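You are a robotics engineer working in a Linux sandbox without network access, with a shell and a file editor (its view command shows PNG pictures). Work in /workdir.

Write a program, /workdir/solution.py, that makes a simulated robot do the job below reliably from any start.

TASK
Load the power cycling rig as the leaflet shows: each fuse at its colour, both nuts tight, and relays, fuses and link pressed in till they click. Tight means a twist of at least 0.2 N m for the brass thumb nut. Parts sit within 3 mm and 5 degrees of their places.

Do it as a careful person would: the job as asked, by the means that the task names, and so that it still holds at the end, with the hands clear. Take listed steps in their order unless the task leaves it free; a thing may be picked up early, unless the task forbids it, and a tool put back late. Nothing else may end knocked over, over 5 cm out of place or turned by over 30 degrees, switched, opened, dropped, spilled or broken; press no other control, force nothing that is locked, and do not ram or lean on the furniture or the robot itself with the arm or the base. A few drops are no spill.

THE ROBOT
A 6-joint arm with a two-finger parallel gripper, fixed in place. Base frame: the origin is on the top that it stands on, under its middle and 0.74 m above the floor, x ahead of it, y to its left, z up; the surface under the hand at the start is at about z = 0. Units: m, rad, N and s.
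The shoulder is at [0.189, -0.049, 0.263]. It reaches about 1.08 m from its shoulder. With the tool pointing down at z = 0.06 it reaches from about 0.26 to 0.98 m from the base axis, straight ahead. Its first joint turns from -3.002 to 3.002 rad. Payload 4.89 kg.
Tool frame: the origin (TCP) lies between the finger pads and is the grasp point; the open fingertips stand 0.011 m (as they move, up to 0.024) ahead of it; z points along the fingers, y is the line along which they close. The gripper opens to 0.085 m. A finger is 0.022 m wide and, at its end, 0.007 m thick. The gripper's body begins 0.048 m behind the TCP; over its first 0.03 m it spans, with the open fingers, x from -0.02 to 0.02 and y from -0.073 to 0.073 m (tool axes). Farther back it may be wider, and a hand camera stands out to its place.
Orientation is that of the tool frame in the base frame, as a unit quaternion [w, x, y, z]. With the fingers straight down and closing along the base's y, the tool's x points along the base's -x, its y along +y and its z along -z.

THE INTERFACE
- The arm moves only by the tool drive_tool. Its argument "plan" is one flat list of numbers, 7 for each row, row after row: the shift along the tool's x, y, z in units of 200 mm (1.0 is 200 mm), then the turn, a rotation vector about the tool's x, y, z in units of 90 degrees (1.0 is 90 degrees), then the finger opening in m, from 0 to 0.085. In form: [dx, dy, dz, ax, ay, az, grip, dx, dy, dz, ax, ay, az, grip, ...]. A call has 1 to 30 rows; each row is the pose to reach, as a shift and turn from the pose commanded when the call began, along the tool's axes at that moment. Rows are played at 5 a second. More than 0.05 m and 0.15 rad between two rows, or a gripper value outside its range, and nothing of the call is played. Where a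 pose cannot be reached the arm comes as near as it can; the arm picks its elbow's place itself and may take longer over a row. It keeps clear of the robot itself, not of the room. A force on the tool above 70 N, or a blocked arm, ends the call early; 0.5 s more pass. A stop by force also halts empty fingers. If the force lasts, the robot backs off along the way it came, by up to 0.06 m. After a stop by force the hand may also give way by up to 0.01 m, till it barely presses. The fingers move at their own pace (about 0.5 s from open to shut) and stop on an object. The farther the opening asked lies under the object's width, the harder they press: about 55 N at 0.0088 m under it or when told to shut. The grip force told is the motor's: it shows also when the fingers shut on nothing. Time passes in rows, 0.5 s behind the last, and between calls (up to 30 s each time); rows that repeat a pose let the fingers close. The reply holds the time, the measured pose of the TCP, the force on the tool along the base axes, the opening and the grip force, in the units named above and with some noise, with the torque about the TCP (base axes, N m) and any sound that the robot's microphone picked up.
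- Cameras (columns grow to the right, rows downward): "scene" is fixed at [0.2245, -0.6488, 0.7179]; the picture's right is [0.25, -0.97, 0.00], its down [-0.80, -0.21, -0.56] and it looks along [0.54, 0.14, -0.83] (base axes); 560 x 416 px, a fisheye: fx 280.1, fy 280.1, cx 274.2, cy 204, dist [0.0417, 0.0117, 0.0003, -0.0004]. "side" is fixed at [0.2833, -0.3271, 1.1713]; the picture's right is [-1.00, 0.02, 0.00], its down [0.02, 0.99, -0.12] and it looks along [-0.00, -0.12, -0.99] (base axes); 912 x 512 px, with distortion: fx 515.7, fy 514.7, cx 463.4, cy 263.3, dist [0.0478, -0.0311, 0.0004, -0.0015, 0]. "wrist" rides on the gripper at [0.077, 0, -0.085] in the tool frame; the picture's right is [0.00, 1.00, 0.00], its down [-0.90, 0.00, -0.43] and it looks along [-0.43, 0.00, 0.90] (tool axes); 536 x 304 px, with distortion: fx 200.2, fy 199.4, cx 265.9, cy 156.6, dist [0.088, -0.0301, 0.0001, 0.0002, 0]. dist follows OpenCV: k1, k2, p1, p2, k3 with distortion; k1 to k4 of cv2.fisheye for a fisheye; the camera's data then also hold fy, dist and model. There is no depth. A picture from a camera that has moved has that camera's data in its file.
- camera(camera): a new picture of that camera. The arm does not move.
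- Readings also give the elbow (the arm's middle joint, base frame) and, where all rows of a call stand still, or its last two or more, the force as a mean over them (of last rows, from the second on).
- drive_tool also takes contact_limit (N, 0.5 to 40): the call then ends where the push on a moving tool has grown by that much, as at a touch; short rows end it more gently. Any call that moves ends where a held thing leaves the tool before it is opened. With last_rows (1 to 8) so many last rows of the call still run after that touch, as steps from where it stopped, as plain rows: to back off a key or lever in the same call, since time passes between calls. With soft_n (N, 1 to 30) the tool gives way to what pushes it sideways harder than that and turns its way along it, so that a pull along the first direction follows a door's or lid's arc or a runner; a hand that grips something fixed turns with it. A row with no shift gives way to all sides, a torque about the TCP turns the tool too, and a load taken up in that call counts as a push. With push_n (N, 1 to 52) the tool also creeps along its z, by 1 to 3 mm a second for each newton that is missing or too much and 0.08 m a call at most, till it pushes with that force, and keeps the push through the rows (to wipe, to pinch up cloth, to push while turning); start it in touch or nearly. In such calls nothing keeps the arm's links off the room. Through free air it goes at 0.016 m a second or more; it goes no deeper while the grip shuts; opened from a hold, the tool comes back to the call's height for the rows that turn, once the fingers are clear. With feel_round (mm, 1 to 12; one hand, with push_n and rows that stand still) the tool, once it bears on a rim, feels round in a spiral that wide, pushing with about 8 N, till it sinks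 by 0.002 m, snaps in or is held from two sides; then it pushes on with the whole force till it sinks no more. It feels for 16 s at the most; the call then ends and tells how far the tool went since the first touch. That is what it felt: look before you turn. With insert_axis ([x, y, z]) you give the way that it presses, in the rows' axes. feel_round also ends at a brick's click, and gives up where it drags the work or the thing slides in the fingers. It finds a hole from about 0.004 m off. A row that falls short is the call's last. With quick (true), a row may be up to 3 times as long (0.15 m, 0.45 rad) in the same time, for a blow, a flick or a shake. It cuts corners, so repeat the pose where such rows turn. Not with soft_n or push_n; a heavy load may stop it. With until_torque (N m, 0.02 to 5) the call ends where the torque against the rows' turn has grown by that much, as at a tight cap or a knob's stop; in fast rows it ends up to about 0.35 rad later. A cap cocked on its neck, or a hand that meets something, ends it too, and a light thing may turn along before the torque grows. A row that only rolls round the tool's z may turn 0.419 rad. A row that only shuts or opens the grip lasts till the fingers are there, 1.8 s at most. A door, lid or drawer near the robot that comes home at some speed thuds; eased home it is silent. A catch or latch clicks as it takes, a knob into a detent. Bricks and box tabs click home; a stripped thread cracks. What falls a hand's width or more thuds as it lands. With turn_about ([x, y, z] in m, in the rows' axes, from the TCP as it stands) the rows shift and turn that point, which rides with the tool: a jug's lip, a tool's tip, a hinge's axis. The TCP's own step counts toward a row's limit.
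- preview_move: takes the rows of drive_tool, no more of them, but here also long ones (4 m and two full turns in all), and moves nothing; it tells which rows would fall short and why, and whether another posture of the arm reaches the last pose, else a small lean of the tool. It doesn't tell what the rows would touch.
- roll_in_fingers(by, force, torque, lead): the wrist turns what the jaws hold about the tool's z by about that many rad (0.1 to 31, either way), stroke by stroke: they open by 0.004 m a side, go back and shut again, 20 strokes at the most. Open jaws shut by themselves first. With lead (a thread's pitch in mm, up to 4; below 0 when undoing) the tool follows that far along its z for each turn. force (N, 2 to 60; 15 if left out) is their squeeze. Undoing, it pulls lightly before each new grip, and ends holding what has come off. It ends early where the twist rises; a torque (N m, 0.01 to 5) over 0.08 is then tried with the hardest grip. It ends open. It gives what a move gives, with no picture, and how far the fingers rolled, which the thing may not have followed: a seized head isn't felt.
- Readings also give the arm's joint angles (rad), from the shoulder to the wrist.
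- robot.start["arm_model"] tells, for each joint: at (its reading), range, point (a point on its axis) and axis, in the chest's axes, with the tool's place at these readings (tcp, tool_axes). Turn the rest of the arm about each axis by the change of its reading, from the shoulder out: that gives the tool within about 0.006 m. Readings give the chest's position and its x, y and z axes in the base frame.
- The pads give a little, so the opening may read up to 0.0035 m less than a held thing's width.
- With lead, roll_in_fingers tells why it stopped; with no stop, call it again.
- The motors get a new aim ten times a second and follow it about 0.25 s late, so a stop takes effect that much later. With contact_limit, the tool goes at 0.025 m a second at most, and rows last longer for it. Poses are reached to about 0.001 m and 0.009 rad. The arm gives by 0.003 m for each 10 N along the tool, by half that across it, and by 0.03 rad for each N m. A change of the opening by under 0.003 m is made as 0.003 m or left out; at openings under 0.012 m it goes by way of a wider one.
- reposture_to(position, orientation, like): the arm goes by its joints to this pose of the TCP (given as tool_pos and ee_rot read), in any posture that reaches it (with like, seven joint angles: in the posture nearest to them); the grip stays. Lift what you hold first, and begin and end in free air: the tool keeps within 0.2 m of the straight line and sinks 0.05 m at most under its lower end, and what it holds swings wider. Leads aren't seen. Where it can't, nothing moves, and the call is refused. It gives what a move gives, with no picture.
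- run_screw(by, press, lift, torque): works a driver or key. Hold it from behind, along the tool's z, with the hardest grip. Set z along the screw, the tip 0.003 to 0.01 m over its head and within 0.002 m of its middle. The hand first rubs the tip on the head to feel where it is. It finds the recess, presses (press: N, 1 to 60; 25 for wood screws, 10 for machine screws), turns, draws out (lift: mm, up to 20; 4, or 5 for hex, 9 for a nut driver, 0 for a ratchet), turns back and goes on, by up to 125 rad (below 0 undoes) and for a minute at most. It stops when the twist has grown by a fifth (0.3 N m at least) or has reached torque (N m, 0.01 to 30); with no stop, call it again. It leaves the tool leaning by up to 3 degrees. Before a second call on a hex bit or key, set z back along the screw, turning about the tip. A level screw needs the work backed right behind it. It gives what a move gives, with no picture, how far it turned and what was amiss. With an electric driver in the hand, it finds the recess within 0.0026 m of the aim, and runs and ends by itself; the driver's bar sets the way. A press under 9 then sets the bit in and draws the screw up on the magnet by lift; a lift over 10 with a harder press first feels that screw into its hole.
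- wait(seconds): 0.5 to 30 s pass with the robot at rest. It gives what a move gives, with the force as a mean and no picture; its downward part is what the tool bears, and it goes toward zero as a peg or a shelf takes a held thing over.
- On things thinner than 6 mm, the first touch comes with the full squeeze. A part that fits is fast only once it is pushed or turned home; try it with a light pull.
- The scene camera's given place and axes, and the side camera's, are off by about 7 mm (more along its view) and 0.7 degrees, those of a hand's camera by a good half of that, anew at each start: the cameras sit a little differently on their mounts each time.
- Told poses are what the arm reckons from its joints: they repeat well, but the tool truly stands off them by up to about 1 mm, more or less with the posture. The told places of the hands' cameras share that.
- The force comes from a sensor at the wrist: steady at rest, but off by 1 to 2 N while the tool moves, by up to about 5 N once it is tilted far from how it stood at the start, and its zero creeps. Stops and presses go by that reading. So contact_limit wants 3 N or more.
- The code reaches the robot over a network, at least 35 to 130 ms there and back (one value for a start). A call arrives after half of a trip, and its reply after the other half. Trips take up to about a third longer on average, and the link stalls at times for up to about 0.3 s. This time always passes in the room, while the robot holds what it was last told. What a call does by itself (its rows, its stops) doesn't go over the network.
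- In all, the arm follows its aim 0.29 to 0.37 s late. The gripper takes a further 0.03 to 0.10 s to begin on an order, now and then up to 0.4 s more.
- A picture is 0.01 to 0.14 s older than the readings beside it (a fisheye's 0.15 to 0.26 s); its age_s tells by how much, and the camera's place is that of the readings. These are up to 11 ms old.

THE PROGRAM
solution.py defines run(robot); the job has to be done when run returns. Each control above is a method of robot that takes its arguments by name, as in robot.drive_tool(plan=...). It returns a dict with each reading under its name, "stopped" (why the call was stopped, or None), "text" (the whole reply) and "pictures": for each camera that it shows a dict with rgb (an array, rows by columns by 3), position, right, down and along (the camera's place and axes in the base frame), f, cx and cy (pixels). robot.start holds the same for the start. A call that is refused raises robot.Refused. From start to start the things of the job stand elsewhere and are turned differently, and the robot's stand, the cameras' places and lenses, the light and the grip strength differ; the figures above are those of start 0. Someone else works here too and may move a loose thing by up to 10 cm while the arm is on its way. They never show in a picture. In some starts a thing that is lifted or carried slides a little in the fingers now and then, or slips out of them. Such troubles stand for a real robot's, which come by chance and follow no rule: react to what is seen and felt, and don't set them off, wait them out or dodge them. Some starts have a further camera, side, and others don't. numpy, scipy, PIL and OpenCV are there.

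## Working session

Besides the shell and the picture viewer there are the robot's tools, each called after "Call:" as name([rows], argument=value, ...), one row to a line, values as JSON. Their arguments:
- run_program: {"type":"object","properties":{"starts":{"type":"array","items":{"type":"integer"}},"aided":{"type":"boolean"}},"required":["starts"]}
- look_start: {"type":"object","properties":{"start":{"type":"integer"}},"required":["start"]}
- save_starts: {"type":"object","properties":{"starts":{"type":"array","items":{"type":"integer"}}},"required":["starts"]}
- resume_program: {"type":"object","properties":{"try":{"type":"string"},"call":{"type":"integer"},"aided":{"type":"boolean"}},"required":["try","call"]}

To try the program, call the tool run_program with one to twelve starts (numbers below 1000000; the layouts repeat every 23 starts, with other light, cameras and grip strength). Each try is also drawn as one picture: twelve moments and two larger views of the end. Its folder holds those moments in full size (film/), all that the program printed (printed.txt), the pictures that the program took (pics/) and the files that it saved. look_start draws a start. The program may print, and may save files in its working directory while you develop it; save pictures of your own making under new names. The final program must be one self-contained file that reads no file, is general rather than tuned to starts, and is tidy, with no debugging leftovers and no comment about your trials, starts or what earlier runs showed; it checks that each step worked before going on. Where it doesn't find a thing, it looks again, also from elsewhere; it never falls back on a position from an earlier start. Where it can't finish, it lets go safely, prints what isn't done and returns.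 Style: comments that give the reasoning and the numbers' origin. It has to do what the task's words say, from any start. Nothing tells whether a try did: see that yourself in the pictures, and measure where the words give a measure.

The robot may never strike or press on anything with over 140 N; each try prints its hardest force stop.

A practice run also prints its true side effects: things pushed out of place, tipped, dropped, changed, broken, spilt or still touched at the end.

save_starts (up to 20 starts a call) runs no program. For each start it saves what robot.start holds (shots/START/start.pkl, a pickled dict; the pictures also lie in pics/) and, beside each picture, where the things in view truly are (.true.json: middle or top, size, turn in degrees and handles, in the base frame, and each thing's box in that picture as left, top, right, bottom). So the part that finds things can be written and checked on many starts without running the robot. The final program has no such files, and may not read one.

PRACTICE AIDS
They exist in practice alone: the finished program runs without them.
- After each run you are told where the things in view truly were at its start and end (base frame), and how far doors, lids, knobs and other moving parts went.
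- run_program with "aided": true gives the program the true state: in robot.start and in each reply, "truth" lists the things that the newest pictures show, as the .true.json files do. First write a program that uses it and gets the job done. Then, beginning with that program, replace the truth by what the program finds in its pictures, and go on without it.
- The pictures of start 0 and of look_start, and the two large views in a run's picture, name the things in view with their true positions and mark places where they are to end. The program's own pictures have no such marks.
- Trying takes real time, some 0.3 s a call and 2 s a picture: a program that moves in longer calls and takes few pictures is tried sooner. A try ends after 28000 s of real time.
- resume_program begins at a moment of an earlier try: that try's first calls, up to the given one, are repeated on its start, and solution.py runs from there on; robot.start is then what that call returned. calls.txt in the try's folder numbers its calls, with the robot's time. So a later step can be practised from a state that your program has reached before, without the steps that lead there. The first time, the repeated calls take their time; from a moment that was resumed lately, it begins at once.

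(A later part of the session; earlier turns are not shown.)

```bash
cd /workdir; ls; wc -l src/*.py; cat src/00_head.py src/05_solid.py src/10_model.py src/15_parts.py
```

```text
__pycache__
ba0.py
build.py
cal0.pkl
cal13.pkl
cal15.pkl
cal23.pkl
cal24.pkl
cal25.pkl
cal26.pkl
cal27.pkl
cal28.pkl
cal29.pkl
cal30.pkl
cal31.pkl
cal32.pkl
cal33.pkl
cal34.pkl
cal35.pkl
cal37.pkl
cal5.pkl
dev.py
e0.npy
e0t.npy
exp.py
fake.py
geo.py
grip0.py
kin0.py
lib0.py
main.py
mont.py
orth.py
paints.pkl
pics
rec.py
rect.py
runs
shots
solution.py
src
start0
t1.py
t10.py
t11.py
t12.py
t13.py
t14.py
t15.py
t16.py
t2.py
t3.py
t4.py
t5.py
t6.py
t7.py
t8.py
t9.py
v
   71 src/00_head.py
  122 src/05_solid.py
   58 src/10_model.py
   89 src/15_parts.py
   60 src/20_kin.py
   72 src/30_view.py
  141 src/40_rig.py
   54 src/45_paint.py
  145 src/50_fit.py
  121 src/60_arm.py
   41 src/65_grasp.py
  115 src/70_bench.py
 1089 total
"""Load the power cycling rig as its leaflet shows."""
import collections
import functools
import itertools

import cv2
import numpy as np
from scipy.optimize import least_squares
from scipy.spatial.transform import Rotation

MM = 0.001
DEG = np.pi / 180
UP = np.array([0.0, 0.0, 1.0])


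# ---------------------------------------------------------------- poses (4 x 4)

def pose(position=(0, 0, 0), rotation=None):
    out = np.eye(4)
    out[:3, 3] = position
    if rotation is not None:
        out[:3, :3] = rotation
    return out


def turn(rotvec):
    return cv2.Rodrigues(np.asarray(rotvec, float))[0]


def rotvec_of(rotation):
    return Rotation.from_matrix(rotation).as_rotvec()


def yawed(angle):
    return turn(UP * angle)


def inverse(frame):
    return pose(-frame[:3, :3].T @ frame[:3, 3], frame[:3, :3].T)


def apply(frame, points):
    return np.asarray(points) @ frame[:3, :3].T + frame[:3, 3]


def shifted(frame, shift):
    """The frame moved by a shift given in the base axes."""
    return pose(frame[:3, 3] + shift, frame[:3, :3])


def nudged(frame, step):
    """The frame moved by a shift and a rotation vector given in its own axes."""
    return frame @ pose(step[:3], turn(step[3:]))


def unit(vectors):
    return vectors / np.maximum(np.linalg.norm(vectors, axis=-1, keepdims=True), 1e-12)


def angle_between(a, b):
    return np.arccos(np.clip(np.sum(unit(a) * unit(b), axis=-1), -1, 1))


def swing(a, b):
    """Rotation vector of the shortest turn from direction a to direction b."""
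    return unit(np.cross(a, b)) * angle_between(a, b)


def facing_down(yaw, pitch=0.0, roll=0.0):
    """Tool axes with the camera's side towards `yaw`; a positive pitch raises the camera."""
    return yawed(yaw) @ np.diag([1.0, -1.0, -1.0]) @ turn([0, pitch, 0]) @ turn([roll, 0, 0])
# ---------------------------------------------------------------- solids

def block(size, centre=(0, 0, 0)):
    """Low and high corner (m) of a box given in millimetres."""
    return (np.array(centre) + np.outer([-0.5, 0.5], size)) * MM


def corners_of(box):
    return np.array(list(itertools.product(*np.transpose(box))))


def separation(offsets, axes, own, other):
    """Gaps between pairs of boxes, by separating axes. The second box's offset and axes are in the first's frame."""
    spans = np.abs(axes)
    gaps = [np.abs(offsets) - own - np.einsum("nij,nj->ni", spans, other),
            np.abs(np.einsum("ni,nij->nj", offsets, axes)) - other - np.einsum("ni,nij->nj", own, spans)]
    for i, a, b in ((0, 1, 2), (1, 2, 0), (2, 0, 1)):
        gap = (np.abs(offsets[:, b, None] * axes[:, a] - offsets[:, a, None] * axes[:, b])
               - own[:, a, None] * spans[:, b] - own[:, b, None] * spans[:, a]
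               - other[:, [1, 2, 0]] * spans[:, i, [2, 0, 1]] - other[:, [2, 0, 1]] * spans[:, i, [1, 2, 0]])
        sine = np.sqrt(np.maximum(1 - axes[:, i] ** 2, 1e-6))
        gaps.append(np.where(sine > 0.05, gap / sine, -1))  # parallel edges give no axis
    return np.max(gaps, (0, 2), initial=-1)


class Solids:
    """A set of turned boxes, made from (frame, boxes in that frame) pairs."""

    def __init__(self, groups=()):
        self.groups = list(groups)
        rows = [(apply(frame, np.mean(box, 0)), frame[:3, :3], (box[1] - box[0]) / 2)
                for frame, boxes in self.groups for box in boxes]
        self.centres, self.axes, self.halves = (np.array([row[k] for row in rows], np.float32).reshape(shape)
                                                for k, shape in enumerate([(-1, 3), (-1, 3, 3), (-1, 3)]))

    def near(self, point, radius):
        """Only the boxes within a radius of a point."""
        keep = self.gaps(np.reshape(point, (1, 3)))[0] < radius
        out = Solids()
        out.centres, out.axes, out.halves = self.centres[keep], self.axes[keep], self.halves[keep]
        return out

    def local(self, points):
        turned = np.asarray(points, np.float32) @ self.axes.transpose(1, 0, 2).reshape(3, -1)
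        return turned.reshape(len(points), len(self.axes), 3) - np.einsum("bi,bij->bj", self.centres, self.axes)

    def gaps(self, points):
        """Signed distance of each point from each box."""
        x, y, z = np.moveaxis(np.abs(self.local(points)) - self.halves, -1, 0)
        outside = np.sqrt(np.maximum(x, 0) ** 2 + np.maximum(y, 0) ** 2 + np.maximum(z, 0) ** 2)
        return outside + np.minimum(np.maximum(np.maximum(x, y), z), 0)

    def distance(self, points):
        return self.gaps(points.reshape(-1, 3)).min(1, initial=1.0).reshape(points.shape[:-1])

    def clearance(self, frames, boxes, cap):
        """For boxes placed at each of the frames, their least gap to these solids; gaps over `cap` read as `cap`."""
        boxes = np.asarray(boxes, np.float32)
        halves = (boxes[:, 1] - boxes[:, 0]) / 2
        centres = np.einsum("fij,bj->fbi", frames[:, :3, :3], boxes.mean(1)) + frames[:, None, :3, 3]
        rough = self.gaps(centres.reshape(-1, 3)).reshape(len(frames), len(boxes), len(self.axes))
        frame, box, solid = np.nonzero(rough < np.linalg.norm(halves, axis=1)[:, None] + cap)
        turned = self.axes[solid].transpose(0, 2, 1)
        gaps = separation(np.einsum("nij,nj->ni", turned, centres[frame, box] - self.centres[solid]),
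                          turned @ frames[frame, :3, :3], self.halves[solid], halves[box])
        out = np.full(len(frames), float(cap))
        np.minimum.at(out, frame, gaps)
        return out

    def hide(self, points, eye):
        """Which points have a box between them and the eye."""
        start = self.local(points + unit(eye - points) * 0.4 * MM)
        way = self.local(eye[None]) - start
        way[way == 0] = 1e-9
        halves = np.copysign(self.halves - 0.05 * MM, way)
        enter, leave = ((-halves - start) / way).max(-1), ((halves - start) / way).min(-1)
        return ((enter < leave) & (leave > 0) & (enter < 1)).any(1)


def spread_over(low, high, pitch):
    """Middles of the cells, about `pitch` long, that fill an interval."""
    count = max(1, int(round((high - low) / pitch)))
    return low + (np.arange(count) + 0.5) * (high - low) / count


def box_faces(box, pitch):
    """Rows of point, normal and area over a box's faces."""
    for axis, side in itertools.product(range(3), (0, 1)):
        lines = [[box[side][k]] if k == axis else spread_over(box[0][k], box[1][k], pitch) for k in range(3)]
        points = list(itertools.product(*lines))
        for point in points:
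            yield (*point, *np.eye(3)[axis] * (2 * side - 1), np.prod(np.delete(box[1] - box[0], axis)) / len(points))


def box_edges(box, pitch):
    """Rows of point, direction and the two faces' normals along a box's edges."""
    for axis, first, second in itertools.product(range(3), (0, 1), (0, 1)):
        a, b = (axis + 1) % 3, (axis + 2) % 3
        if box[1][axis] - box[0][axis] > 3 * MM:
            for along in spread_over(box[0][axis] + 0.5 * MM, box[1][axis] - 0.5 * MM, pitch):
                point = np.roll([along, box[first][a], box[second][b]], axis)
                yield (*point, *np.eye(3)[axis], *np.eye(3)[a] * (2 * first - 1), *np.eye(3)[b] * (2 * second - 1))


def ring_edges(centre, radius, up):
    """The same rows for the rim of a round face that looks up (1) or down (-1)."""
    for angle in spread_over(0, 2 * np.pi, 2 * MM / radius):
        out = np.array([np.cos(angle), np.sin(angle), 0])
        yield (*(centre + radius * out), *np.cross(UP, out), *UP * up, *out * (radius > 5 * MM))


def disc_faces(radius, height, pitch):
    """Rows of point, normal and area over a disc with a small hole."""
    for ring in spread_over(3.5 * MM, radius, pitch / 1.5).tolist() + [radius]:
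        angles = spread_over(0, 2 * np.pi, pitch / ring)
        for angle, side in itertools.product(angles, (-1, 1)):
            out = np.array([np.cos(angle), np.sin(angle), 0])
            arc = 2 * np.pi * ring / len(angles)
            if ring < radius:
                yield (*(ring * out + UP * side * height / 2), *UP * side, arc * pitch / 1.5)
            else:
                yield (*(ring * out + UP * side * height / 4), *out, arc * height / 2)
# ---------------------------------------------------------------- the hand

PAD_HALF_WIDTH, PAD_LENGTH, FULL_OPENING = 0.011, 0.0375, 0.085


def fingertip(opening):
    """How far the fingertips stand ahead of the TCP: 11 mm open, 24 mm shut, on the links' arc."""
    return np.sqrt(0.0575 ** 2 - (opening / 2 - 0.0057) ** 2) - 0.033


def hand_boxes(opening):
    """Low and high corners of the fingers' links and the palm in the tool frame, the two pads first."""
    inner, tip = opening / 2 / MM, fingertip(opening) / MM
    side = [((-11, inner, tip - 37.5), (11, inner + 7, tip)),
            ((-8, inner + 7, tip - 44), (8, inner + 13, tip - 6)),
            ((-14, inner, tip - 56), (14, inner + 15, tip - 38)),
            ((-14, inner + 15, tip - 58), (14, inner + 34, tip - 44)),
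            ((-20, min(inner, 20), -70), (20, inner + 20, tip - 48)),
            ((-14, inner + 20, -90), (14, inner / 3 + 62, tip - 56))]
    boxes = [np.sort(np.array(box) * [1, sign, 1], 0) for box in side for sign in (1, -1)]
    return np.array(boxes + [((-20, -32, -70), (20, 32, -48))]) * MM


# Behind the palm: the gripper's body, the box on its back, the camera with its arm, and the wrist.
BACK_OF_HAND = np.array([((-38, -38, -150), (38, 38, -70)), ((-60, -19, -125), (-35, 19, -85)),
                         ((63, -16, -120), (103, 16, -80)), ((35, -16, -150), (90, 16, -115)),
                         ((-45, -45, -300), (45, 45, -150))]) * MM


# ---------------------------------------------------------------- the rig and its mat

# All measured in the hand camera's pictures. The rig frame lies on the table under the board's middle,
# x towards the fuses, y along the channels. The mat's frame is the rig's as first seen.
BOARD_TOP, MAT_TOP = 0.0316, 0.008
CHANNELS = np.array([-84, -28, 28, 84])  # mm
POCKET_X, RELAY_X, FUSE_X, STUD_Y = -46, 6, 50, 126  # mm
HOLDER_YS = (178, 234, 290, 346)  # mm
VIAS = np.array([(x, y + side, 31.6) for y in CHANNELS for side in (-22, 22) for x in range(-18, 37, 6)]) * MM
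COLOUR_DOTS = np.array([(68, y - 12, 31.6) for y in CHANNELS]) * MM

BOARD = [block((154, 274, 23.6), (0, 0, 19.8))]
POCKETS = ([block((27, 41, 4), (POCKET_X, y, 33.6)) for y in CHANNELS]
           + [block((34, 3.5, 23), (POCKET_X, y + end, 43.2)) for y in CHANNELS for end in (-22.25, 22.25)]
           + [block((3.5, 10.5, 23), (POCKET_X + side, y + end, 43.2))
              for y in CHANNELS for end in (-18.75, 18.75) for side in (-15.25, 15.25)])
STUDS = [block((6, 6, 61), (POCKET_X, y, 62.1)) for y in (-STUD_Y, STUD_Y)]
SOCKETS = ([block((19, 25, 8), (RELAY_X, y, 35.6)) for y in CHANNELS]
           + [block((11, 34, 12), (FUSE_X, y, 37.6)) for y in CHANNELS] + [block((35, 17, 8), (30, 124, 35.6))])
HOLDERS = ([block((19, 25, 9), (100, y, 12.5)) for y in HOLDER_YS]
           + [block((9.5, 34, 13), (155.6, y, 14.5)) for y in HOLDER_YS]
           + [block((35, 17, 10), (173.3, 0, 13))] + [block((30, 9, 8), (120, y, 12)) for y in (-84, 84)])
GROUND = [block((3000, 3000, 100), (0, 0, -50)), block((316, 760, 58), (36, 0, -21))]  # table and mat
# The leaflet leans back behind the mat; this slab is steeper, wider and nearer than it stands.
LEAFLET_FOOT = pose([-0.132, 0, 0], turn([0, -25 * DEG, 0]))
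LEAFLET = [block((100, 600, 300), (-50, 0, 150))]
ROBOT_STAND = [block((300, 400, 75), (-5, 0, 37.5))]  # in the base frame
# As high as a loose part can stand. The hand travels above it, so a part that was moved unseen isn't struck.
BLANKET = [block((3000, 3000, 88))]
# ---------------------------------------------------------------- the loose parts

def sphere_points(count):
    """Evenly spread directions."""
    k = np.arange(count) + 0.5
    z, angle = 1 - 2 * k / count, k * np.pi * (3 - np.sqrt(5))
    return np.column_stack([np.sqrt(1 - z * z) * np.cos(angle), np.sqrt(1 - z * z) * np.sin(angle), z])


SIGHTS = sphere_points(600)
ROUNDING = 0.3 * MM  # edges are rounded, so they show this far inside the boxes


class Kind:
    """A part's shape and paints. In its frame x is its width, y its thickness, and z points up once it is fitted."""

    def __init__(self, name, pieces, pitch=3 * MM, details=None):
        """`pieces` are (box, paint) pairs, the main paint first; `details` are finer boxes for its edges."""
        self.name, self.boxes = name, [box for box, _ in pieces]
        self.paints = list(dict.fromkeys(paint for _, paint in pieces))
        self.corners = np.concatenate([corners_of(box) for box in self.boxes])
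        self.size = np.ptp(self.corners, axis=0)
        self.edges, self.core = self.outline(details or self.boxes)
        # The points on the outside, with the area that each shows towards each of the SIGHTS.
        faces, solid = self.faces(pieces, pitch)
        faces = faces[solid.distance(faces[:, :3] + faces[:, 3:6] * 0.1 * MM) > 0]
        self.points, self.paint = faces[:, :3], faces[:, 7].astype(int)
        self.shown = np.array([faces[:, 6] * np.maximum(faces[:, 3:6] @ sight, 0) * ~solid.hide(self.points, sight)
                               for sight in SIGHTS], np.float32)

    def outline(self, boxes):
        """Rows along its edges, and the solid that hides some of them."""
        seen = [box + [[ROUNDING], [-ROUNDING]] for box in boxes]
        return np.array([edge for box in seen for edge in box_edges(box, 2 * MM)]), Solids([(pose(), seen)])

    def faces(self, pieces, pitch):
        """Rows over its faces, each with its paint, and the solid that hides some of them."""
        rows = [(*face, self.paints.index(paint)) for box, paint in pieces for face in box_faces(box, pitch)]
        return np.array(rows), Solids([(pose(), self.boxes)])

    def contacts(self, axis, side):
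        """Points, one to the square millimetre, that a flat pad meets at the low (0) or high (1) end of an axis."""
        end = (side - 0.5) * self.size[axis]
        return np.array([point for box in self.boxes if abs(box[side][axis] - end) < 0.1 * MM for point in
                         itertools.product(*[[0] if k == axis else spread_over(*box[:, k], MM) for k in range(3)])])


class Disc(Kind):
    """A round part with a hole; its one box encloses it."""

    def outline(self, boxes):
        radius, _, half = self.size / 2 - ROUNDING
        return np.array([edge for side in (-1, 1) for ring in (radius, 3.5 * MM)
                         for edge in ring_edges(UP * side * half, ring, side)]), Solids()

    def faces(self, pieces, pitch):
        return np.array([(*face, 0) for face in disc_faces(self.size[0] / 2, self.size[2], pitch)]), Solids()

    def contacts(self, axis, side):
        points = super().contacts(axis, side)
        return points if axis == 2 else points[np.abs(points[:, 1 - axis]) < 3 * MM]


def fuse_kind(colour):
    return Kind(colour + " fuse", [(block((29, 9, 21), (0, 0, 5.5)), colour)]
                + [(block((8, 1.4, 11), (x, 0, -10.5)), "white") for x in (-8, 8)])


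MODULE = Kind("module", [(block((38, 24, 1), (0, 0, 6.5)), "orange"), (block((40, 26, 13), (0, 0, -0.5)), "black")], 4 * MM)
SINK = Kind("heat sink", [(block((40, 26, 22)), "blue")], 4 * MM, [block((40, 26, 4.5), (0, 0, -8.75))]
            + [block((2.2, 26, 17.5), (x, 0, 2.25)) for x in np.linspace(-18.9, 18.9, 8)])
BAR = Kind("clamp bar", [(block((274, 18, 10)), "white")], 6 * MM)
NUT = Disc("nut", [(block((26, 26, 11)), "yellow")])
RELAY = Kind("relay", [(block((23, 16, 25), (0, 0, 3.5)), "white"), (block((14, 8, 7), (0, 0, -12.5)), "black")])
LINK = Kind("link", [(block((34, 16, 20), (0, 0, 4)), "purple"), (block((25, 8, 8), (0, 0, -10)), "black")])
FUSES = {colour: fuse_kind(colour) for colour in ("orange", "yellow", "red", "green")}
KIT = [MODULE] * 4 + [SINK] * 4 + [BAR] + [NUT] * 2 + [RELAY] * 4 + list(FUSES.values()) + [LINK]


class Part:
    def __init__(self, kind, frame, merit=1.0):
        self.kind, self.frame, self.merit = kind, frame, merit

    @property
    def group(self):
        return self.frame, self.kind.boxes

    def overlaps(self, groups):
        return Solids(groups).clearance(self.frame[None], self.kind.boxes, 0)[0] < -4 * MM
```

```bash
cd /workdir; cat src/20_kin.py src/30_view.py src/40_rig.py
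```

```text
# ---------------------------------------------------------------- the arm's reach

# Read off robot.start["arm_model"]: a UR5e, elbow up, as it stands at the start.
SHOULDER = np.array([0.06, 0.0, 0.263])
UPPER_ARM, FOREARM, WRIST_SIDE, WRIST_LINK, WRIST_TO_TCP = 0.425, 0.392, 0.134, 0.100, 0.2421
# The model's ranges; the elbow and the second wrist joint also stay off their singular postures.
JOINT_LOW = np.array([-2.96, -1.65, 0.20, -1.15, 0.25, -3.05])
JOINT_HIGH = np.array([2.96, 1.95, 2.86, 4.76, 2.89, 3.05])


def joints(tools):
    """Joint angles for tool poses (..., 4, 4), and the wrist's two joint centres."""
    x, y, z, tcp = (tools[..., :3, k] for k in range(4))
    wrist = tcp - WRIST_TO_TCP * z
    w = wrist - SHOULDER
    radius = np.maximum(np.hypot(w[..., 0], w[..., 1]), WRIST_SIDE)
    pan = np.arctan2(w[..., 1], w[..., 0]) - np.arcsin(WRIST_SIDE / radius)
    out = np.stack([np.cos(pan), np.sin(pan), 0 * pan], -1)
    side = np.cross(UP, out)
    link = unit(np.cross(z, side))
    reach, height = np.sum((w - WRIST_LINK * link) * out, -1), (w - WRIST_LINK * link)[..., 2]
    elbow = np.arccos(np.clip((reach ** 2 + height ** 2 - UPPER_ARM ** 2 - FOREARM ** 2)
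                              / (2 * UPPER_ARM * FOREARM), -1, 1))
    lift = np.arctan2(reach, height) - np.arctan2(FOREARM * np.sin(elbow), UPPER_ARM + FOREARM * np.cos(elbow))
    bend = lift + elbow + np.arctan2(link[..., 2], np.sum(link * out, -1))
    roll = np.arctan2(np.sum(y * link, -1), -np.sum(x * link, -1))
    angles = np.stack([pan, lift, elbow, bend, angle_between(z, side), roll], -1)
    return angles, np.stack([wrist, wrist - WRIST_LINK * link], -2)


def joint_room(tools):
    """How far (rad) the nearest joint is from its end; below 0 the pose is out of reach."""
    angles = joints(tools)[0]
    return np.minimum(angles - JOINT_LOW, JOINT_HIGH - angles).min(-1)


def about_base(angle):
    """A turn about the first joint's axis."""
    return pose(SHOULDER, yawed(angle)) @ pose(-SHOULDER)


def rows_between(start, goal, step=0.045, turn_step=0.14, arc=False):
    """Poses after `start` up to `goal`, on a straight line or an arc about the base.

    The hand rolls the way round that the last joint allows."""
    first, last = (joints(tool)[0][0] * arc for tool in (start, goal))
    start, goal = about_base(-first) @ start, about_base(-last) @ goal
    tilt = swing(start[:3, 2], goal[:3, 2])
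    shortest = rotvec_of((turn(tilt) @ start[:3, :3]).T @ goal[:3, :3])[2]
    shift = goal[:3, 3] - start[:3, 3]
    length = np.linalg.norm(shift) + abs(last - first) * max(np.hypot(*start[:2, 3]), np.hypot(*goal[:2, 3]))
    for roll in (shortest, shortest - np.copysign(2 * np.pi, shortest)):
        angle = np.hypot(np.linalg.norm(tilt), roll) + abs(last - first)
        count = int(np.ceil(max(length / step, angle / turn_step, 1)))
        rows = np.array([about_base(first + (last - first) * s)
                         @ pose(start[:3, 3] + shift * s, turn(tilt * s) @ start[:3, :3] @ yawed(roll * s))
                         for s in np.arange(count + 1) / count])
        if np.abs(np.diff(joints(rows)[0][:, 5])).max() < np.pi:
            break
    return rows[1:]
# ---------------------------------------------------------------- pictures

# The hand camera's usual place in the tool frame (columns: right, down, along), for choosing where to look from.
CAMERA = pose([0.077, 0, -0.0841], turn([0, -25.5 * DEG, 0]) @ yawed(90 * DEG))
FAINT_EDGE = 0.35  # step per pixel in `View.tones`, a few times the pictures' grain


def sample(image, pixels):
    """Bilinear values of an image at pixels (..., 2); 0 outside it."""
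    flat = pixels.reshape(-1, 2).astype(np.float32)
    padded = np.resize(flat, (len(flat) // 512 + 1, 512, 2))  # remap limits a map's width and height
    values = cv2.remap(image, padded, None, cv2.INTER_LINEAR)
    return values.reshape((-1,) + image.shape[2:])[:len(flat)].reshape(pixels.shape[:-1] + image.shape[2:])


def axes_of(picture):
    return Rotation.from_matrix(np.column_stack([picture[k] for k in ("right", "down", "along")])).as_matrix()


class Camera:
    """The hand camera's told place in the tool frame, and what is learnt about it during a run."""

    def __init__(self, picture, tool):
        self.told = inverse(tool) @ pose(picture["position"], axes_of(picture))
        self.mount_error = np.zeros(6)
        self.white = None

    @property
    def mount(self):
        return nudged(self.told, self.mount_error)


class View:
    """One picture of the hand camera, undistorted."""

    def __init__(self, camera, picture, tool_position, opening):
        self.camera, self.opening, self.maps, self.stacks = camera, opening, {}, {}
        self.lens = np.array([[picture["f"], 0, picture["cx"]], [0, picture.get("fy", picture["f"]), picture["cy"]],
                              [0, 0, 1]])
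        rgb = np.asarray(picture["rgb"], np.float32)
        maps = cv2.initUndistortRectifyMap(self.lens, np.asarray(picture.get("dist", np.zeros(5)), float), None,
                                           self.lens, rgb.shape[1::-1], cv2.CV_32FC1)
        self.rgb = np.clip(cv2.remap(rgb, *maps, cv2.INTER_CUBIC), 0, 255)
        self.tones = cv2.GaussianBlur(np.sqrt(self.rgb + 8), (0, 0), 0.5)  # evens out edges in light and shade
        self.inside = cv2.erode(cv2.remap(np.ones(rgb.shape[:2], np.uint8), *maps, cv2.INTER_NEAREST),
                                np.ones((5, 5)), borderValue=0)
        # The picture's axes are told with more digits than the tool's.
        self.tool = pose(tool_position, axes_of(picture) @ camera.told[:3, :3].T)
        self.free = self.inside * (1 - self.outline_of(self.tool, hand_boxes(opening), 7))

    @property
    def frame(self):
        return self.tool @ self.camera.mount

    def stacked(self, paints):
        """The maps of some paints, one under the other, with the free pixels as a second channel."""
        key = tuple(paints)
        if key not in self.stacks:
            self.stacks[key] = np.vstack([np.dstack([self.maps[paint], self.free]) for paint in paints]).astype(np.float32)
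        return self.stacks[key]

    def project(self, points, frame=None):
        local = apply(inverse(self.frame if frame is None else frame), points) @ self.lens.T
        return local[..., :2] / np.maximum(local[..., 2:], 0.005)

    def outline_of(self, frame, boxes, grow):
        """Mask of the pixels that boxes (low and high corners in `frame`) cover."""
        mask = np.zeros(self.inside.shape, np.uint8)
        for box in boxes:
            corners = self.project(apply(frame, corners_of(box)))
            cv2.fillConvexPoly(mask, cv2.convexHull(np.clip(corners, -5000, 5000).round().astype(np.int32)), 1)
        return cv2.dilate(mask, np.ones((grow, grow)))
# ---------------------------------------------------------------- finding the rig

def plane_grid(frame, xs, ys, height):
    x, y = np.meshgrid(xs, ys, indexing="ij")
    return apply(frame, np.stack([x, y, np.full_like(x, height)], -1))


def find_board(view):
    """The rig's rough pose from a wide view: a green slab with a tan strip of pockets. None if not seen."""
    cell = 0.003
    span = np.arange(-200, 201) * cell
    under = pose(view.frame[:3, 3] * [1, 1, 0])
    pixels = view.project(plane_grid(under, span, span, BOARD_TOP))
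    red, green, blue = np.moveaxis(sample(view.rgb, pixels) + 1, -1, 0)
    # Both count from a faint tint on, since the lamps' glare pales a third of the board.
    is_green = np.clip(np.minimum((green - red) / 0.25, (green - blue) / 0.12) / green, 0, 1)
    is_tan = np.clip(np.minimum((red - green) / 0.08, (red - blue) / 0.3) / red, 0, 1)
    seen = (np.dstack([2 * is_green - 1, is_tan]) * sample(view.free, pixels)[..., None]).astype(np.float32)
    best = (0, None)
    for yaw in np.arange(0, 360, 3) * DEG:
        x, y, _ = np.moveaxis(plane_grid(pose(rotation=yawed(-yaw)), span[140:261], span[140:261], 0), -1, 0)
        board = (np.abs(x) < 0.077) & (np.abs(y) < 0.137)
        pockets = (np.abs(x - POCKET_X * MM) < 0.018) & (np.abs(y) < 0.112)
        border = (np.abs(x) < 0.092) & (np.abs(y) < 0.152)
        pattern = np.dstack([2.0 * (board & ~pockets) - border, 2.0 * pockets - board]).astype(np.float32)
        _, score, _, (column, row) = cv2.minMaxLoc(cv2.matchTemplate(seen, pattern, cv2.TM_CCORR) / border.sum())
        if score > best[0]:
            best = (score, under @ pose([span[row + 60], span[column + 60], 0], yawed(yaw)))
    return best[1] if best[0] > 0.3 else None


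def spots(view):
    """Pixels of small bright yellow spots, as the board's vias are."""
    level = view.rgb[..., 0] + 0.5 * view.rgb[..., 1]
    peak = cv2.GaussianBlur(level, (0, 0), 0.9) - cv2.GaussianBlur(level, (0, 0), 2.2)
    ground = cv2.medianBlur(view.rgb.astype(np.uint8), 7).astype(np.float32)
    rows, columns = np.nonzero((peak == cv2.dilate(peak, np.ones((3, 3)))) & (peak > 6) & (view.free > 0)
                               & (ground[..., 1] > 1.2 * ground[..., 0])
                               & (view.rgb[..., 0] - ground[..., 0] > 1.2 * (view.rgb[..., 2] - ground[..., 2])))

    def vertex(before, after):
        return (after - before) / (2 * (2 * peak[rows, columns] - before - after) + 1e-6)
    return np.column_stack([columns + vertex(peak[rows, columns - 1], peak[rows, columns + 1]),
                            rows + vertex(peak[rows - 1, columns], peak[rows + 1, columns])])


def voted_pairs(view, found, rig, scales=(1.0,), likely=1.0):
    """(via, pixel) pairs while the rig or the camera may be a centimetre off: the shift, turn and scale with most votes.

    Shifts count for less the farther they go, noticeably so from `likely` on."""
    rays = np.column_stack([found, np.ones(len(found))]) @ np.linalg.inv(view.lens).T
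    seen_from = inverse(rig) @ view.frame
    rays = rays @ seen_from[:3, :3].T
    flat = (seen_from[:3, 3] + rays * (BOARD_TOP - seen_from[2, 3]) / rays[:, 2:]) @ [1, 1j, 0]
    vias, edges = VIAS @ [1, 1j, 0], np.arange(-20, 21) * MM
    shifts = edges[:-1, None] + 1j * edges[:-1] + (0.5 + 0.5j) * MM
    best = (-1, None)
    for scale, angle in itertools.product(scales, np.arange(-4, 4.1, 0.8) * DEG):
        gaps = flat[None] * scale * np.exp(1j * angle) - vias[:, None]
        near = gaps[np.abs(gaps) < 0.03]
        votes = cv2.GaussianBlur(np.histogram2d(near.real, near.imag, [edges, edges])[0], (0, 0), 0.8)
        votes *= np.exp(-np.abs(shifts / likely) ** 2)
        if votes.max() > best[0]:
            best = (votes.max(), np.abs(gaps - shifts.flat[votes.argmax()]))
    via, spot = np.nonzero(best[1] < 1.8 * MM)
    return VIAS[via], found[spot]


def near_pairs(view, found, rig, within):
    """(via, pixel) pairs that lie within so many pixels of each other."""
    via, spot = np.nonzero(np.linalg.norm(view.project(apply(rig, VIAS))[:, None] - found[None], axis=-1) < within)
    return VIAS[via], found[spot]


def level_step(rig, step):
    return nudged(rig, np.r_[step[:3], 0, 0, step[3]])


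def solve_mount(camera, views, pairs, rig):
    """Fits the rig's place and the camera's mount error to the pairs; sets the latter, returns the former."""
    # Told spreads of the mount, and a millimetre for the height of the table.
    spread = np.r_[[5 * MM] * 3, [0.5 * DEG] * 3, 1, 1, 1 * MM, 1]

    def misfit(values):
        camera.mount_error = values[:6]
        moved = level_step(pose(rig[:3, 3] * [1, 1, 0], rig[:3, :3]), values[6:])
        gaps = [(view.project(apply(moved, vias)) - pixels).ravel() for view, (vias, pixels) in zip(views, pairs)]
        return np.concatenate(gaps + [values / spread])
    values = least_squares(misfit, np.zeros(10), x_scale=MM, loss="soft_l1", f_scale=1.0).x
    camera.mount_error = values[:6]
    return level_step(pose(rig[:3, 3] * [1, 1, 0], rig[:3, :3]), values[6:])


def calibrate(camera, views, rig):
    """The rig's exact pose, and the camera's mount, from views taken all round it. None if the vias don't fit."""
    found = [spots(view) for view in views]
    first = [voted_pairs(view, pixels, rig, np.arange(0.92, 1.085, 0.01)) for view, pixels in zip(views, found)]
    # One view may be paired a whole via's pitch off, so each is left out in turn, and then the neighbouring
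    # pitches are tried for all together. The fit that explains most spots wins.
    best = (0, rig, np.zeros(6))
    for left_out in range(len(views)):
        kept = [k for k in range(len(views)) if k != left_out]
        rough = solve_mount(camera, [views[k] for k in kept], [first[k] for k in kept], rig)
        mount = camera.mount_error
        for pitches in (0, -1, 1):
            camera.mount_error, fitted = mount, level_step(rough, [pitches * 6 * MM, 0, 0, 0])
            for within in (2.5, 1.2):
                pairs = [near_pairs(view, pixels, fitted, within) for view, pixels in zip(views, found)]
                fitted = solve_mount(camera, views, pairs, fitted)
            counts = [len(vias) for vias, _ in pairs]
            if sum(counts) > best[0] and sorted(counts)[-3] >= 20:
                best = (sum(counts), fitted, camera.mount_error)
    camera.mount_error = best[2]
    return best[1] if best[0] else None


def refine_mount(camera, views, rig):
    """More views tell the rig's turn from the camera's roll, and the camera's shift from its tilt."""
    found = [spots(view) for view in views]
    for within in (2.5, 1.5):
        rig = solve_mount(camera, views, [near_pairs(view, pixels, rig, within) for view, pixels in zip(views, found)],
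                          rig)
    return rig


def follow_rig(view, rig):
    """The rig's pose as one view has it, if it is still about there; None if too few vias show."""
    found = spots(view)
    vias, pixels = voted_pairs(view, found, rig, likely=0.025)
    for within in (2.0, 1.5, None):
        if len(vias) < 12:
            return None

        def misfit(step):
            # With few rows of vias in view, the turn is kept near to what it was.
            return np.r_[(view.project(apply(level_step(rig, np.insert(step, 2, 0)), vias)) - pixels).ravel(),
                         step[2] / DEG]
        moved = level_step(rig, np.insert(least_squares(misfit, np.zeros(3), x_scale=MM, loss="soft_l1").x, 2, 0))
        if within:
            vias, pixels = near_pairs(view, found, moved, within)
    return moved
```

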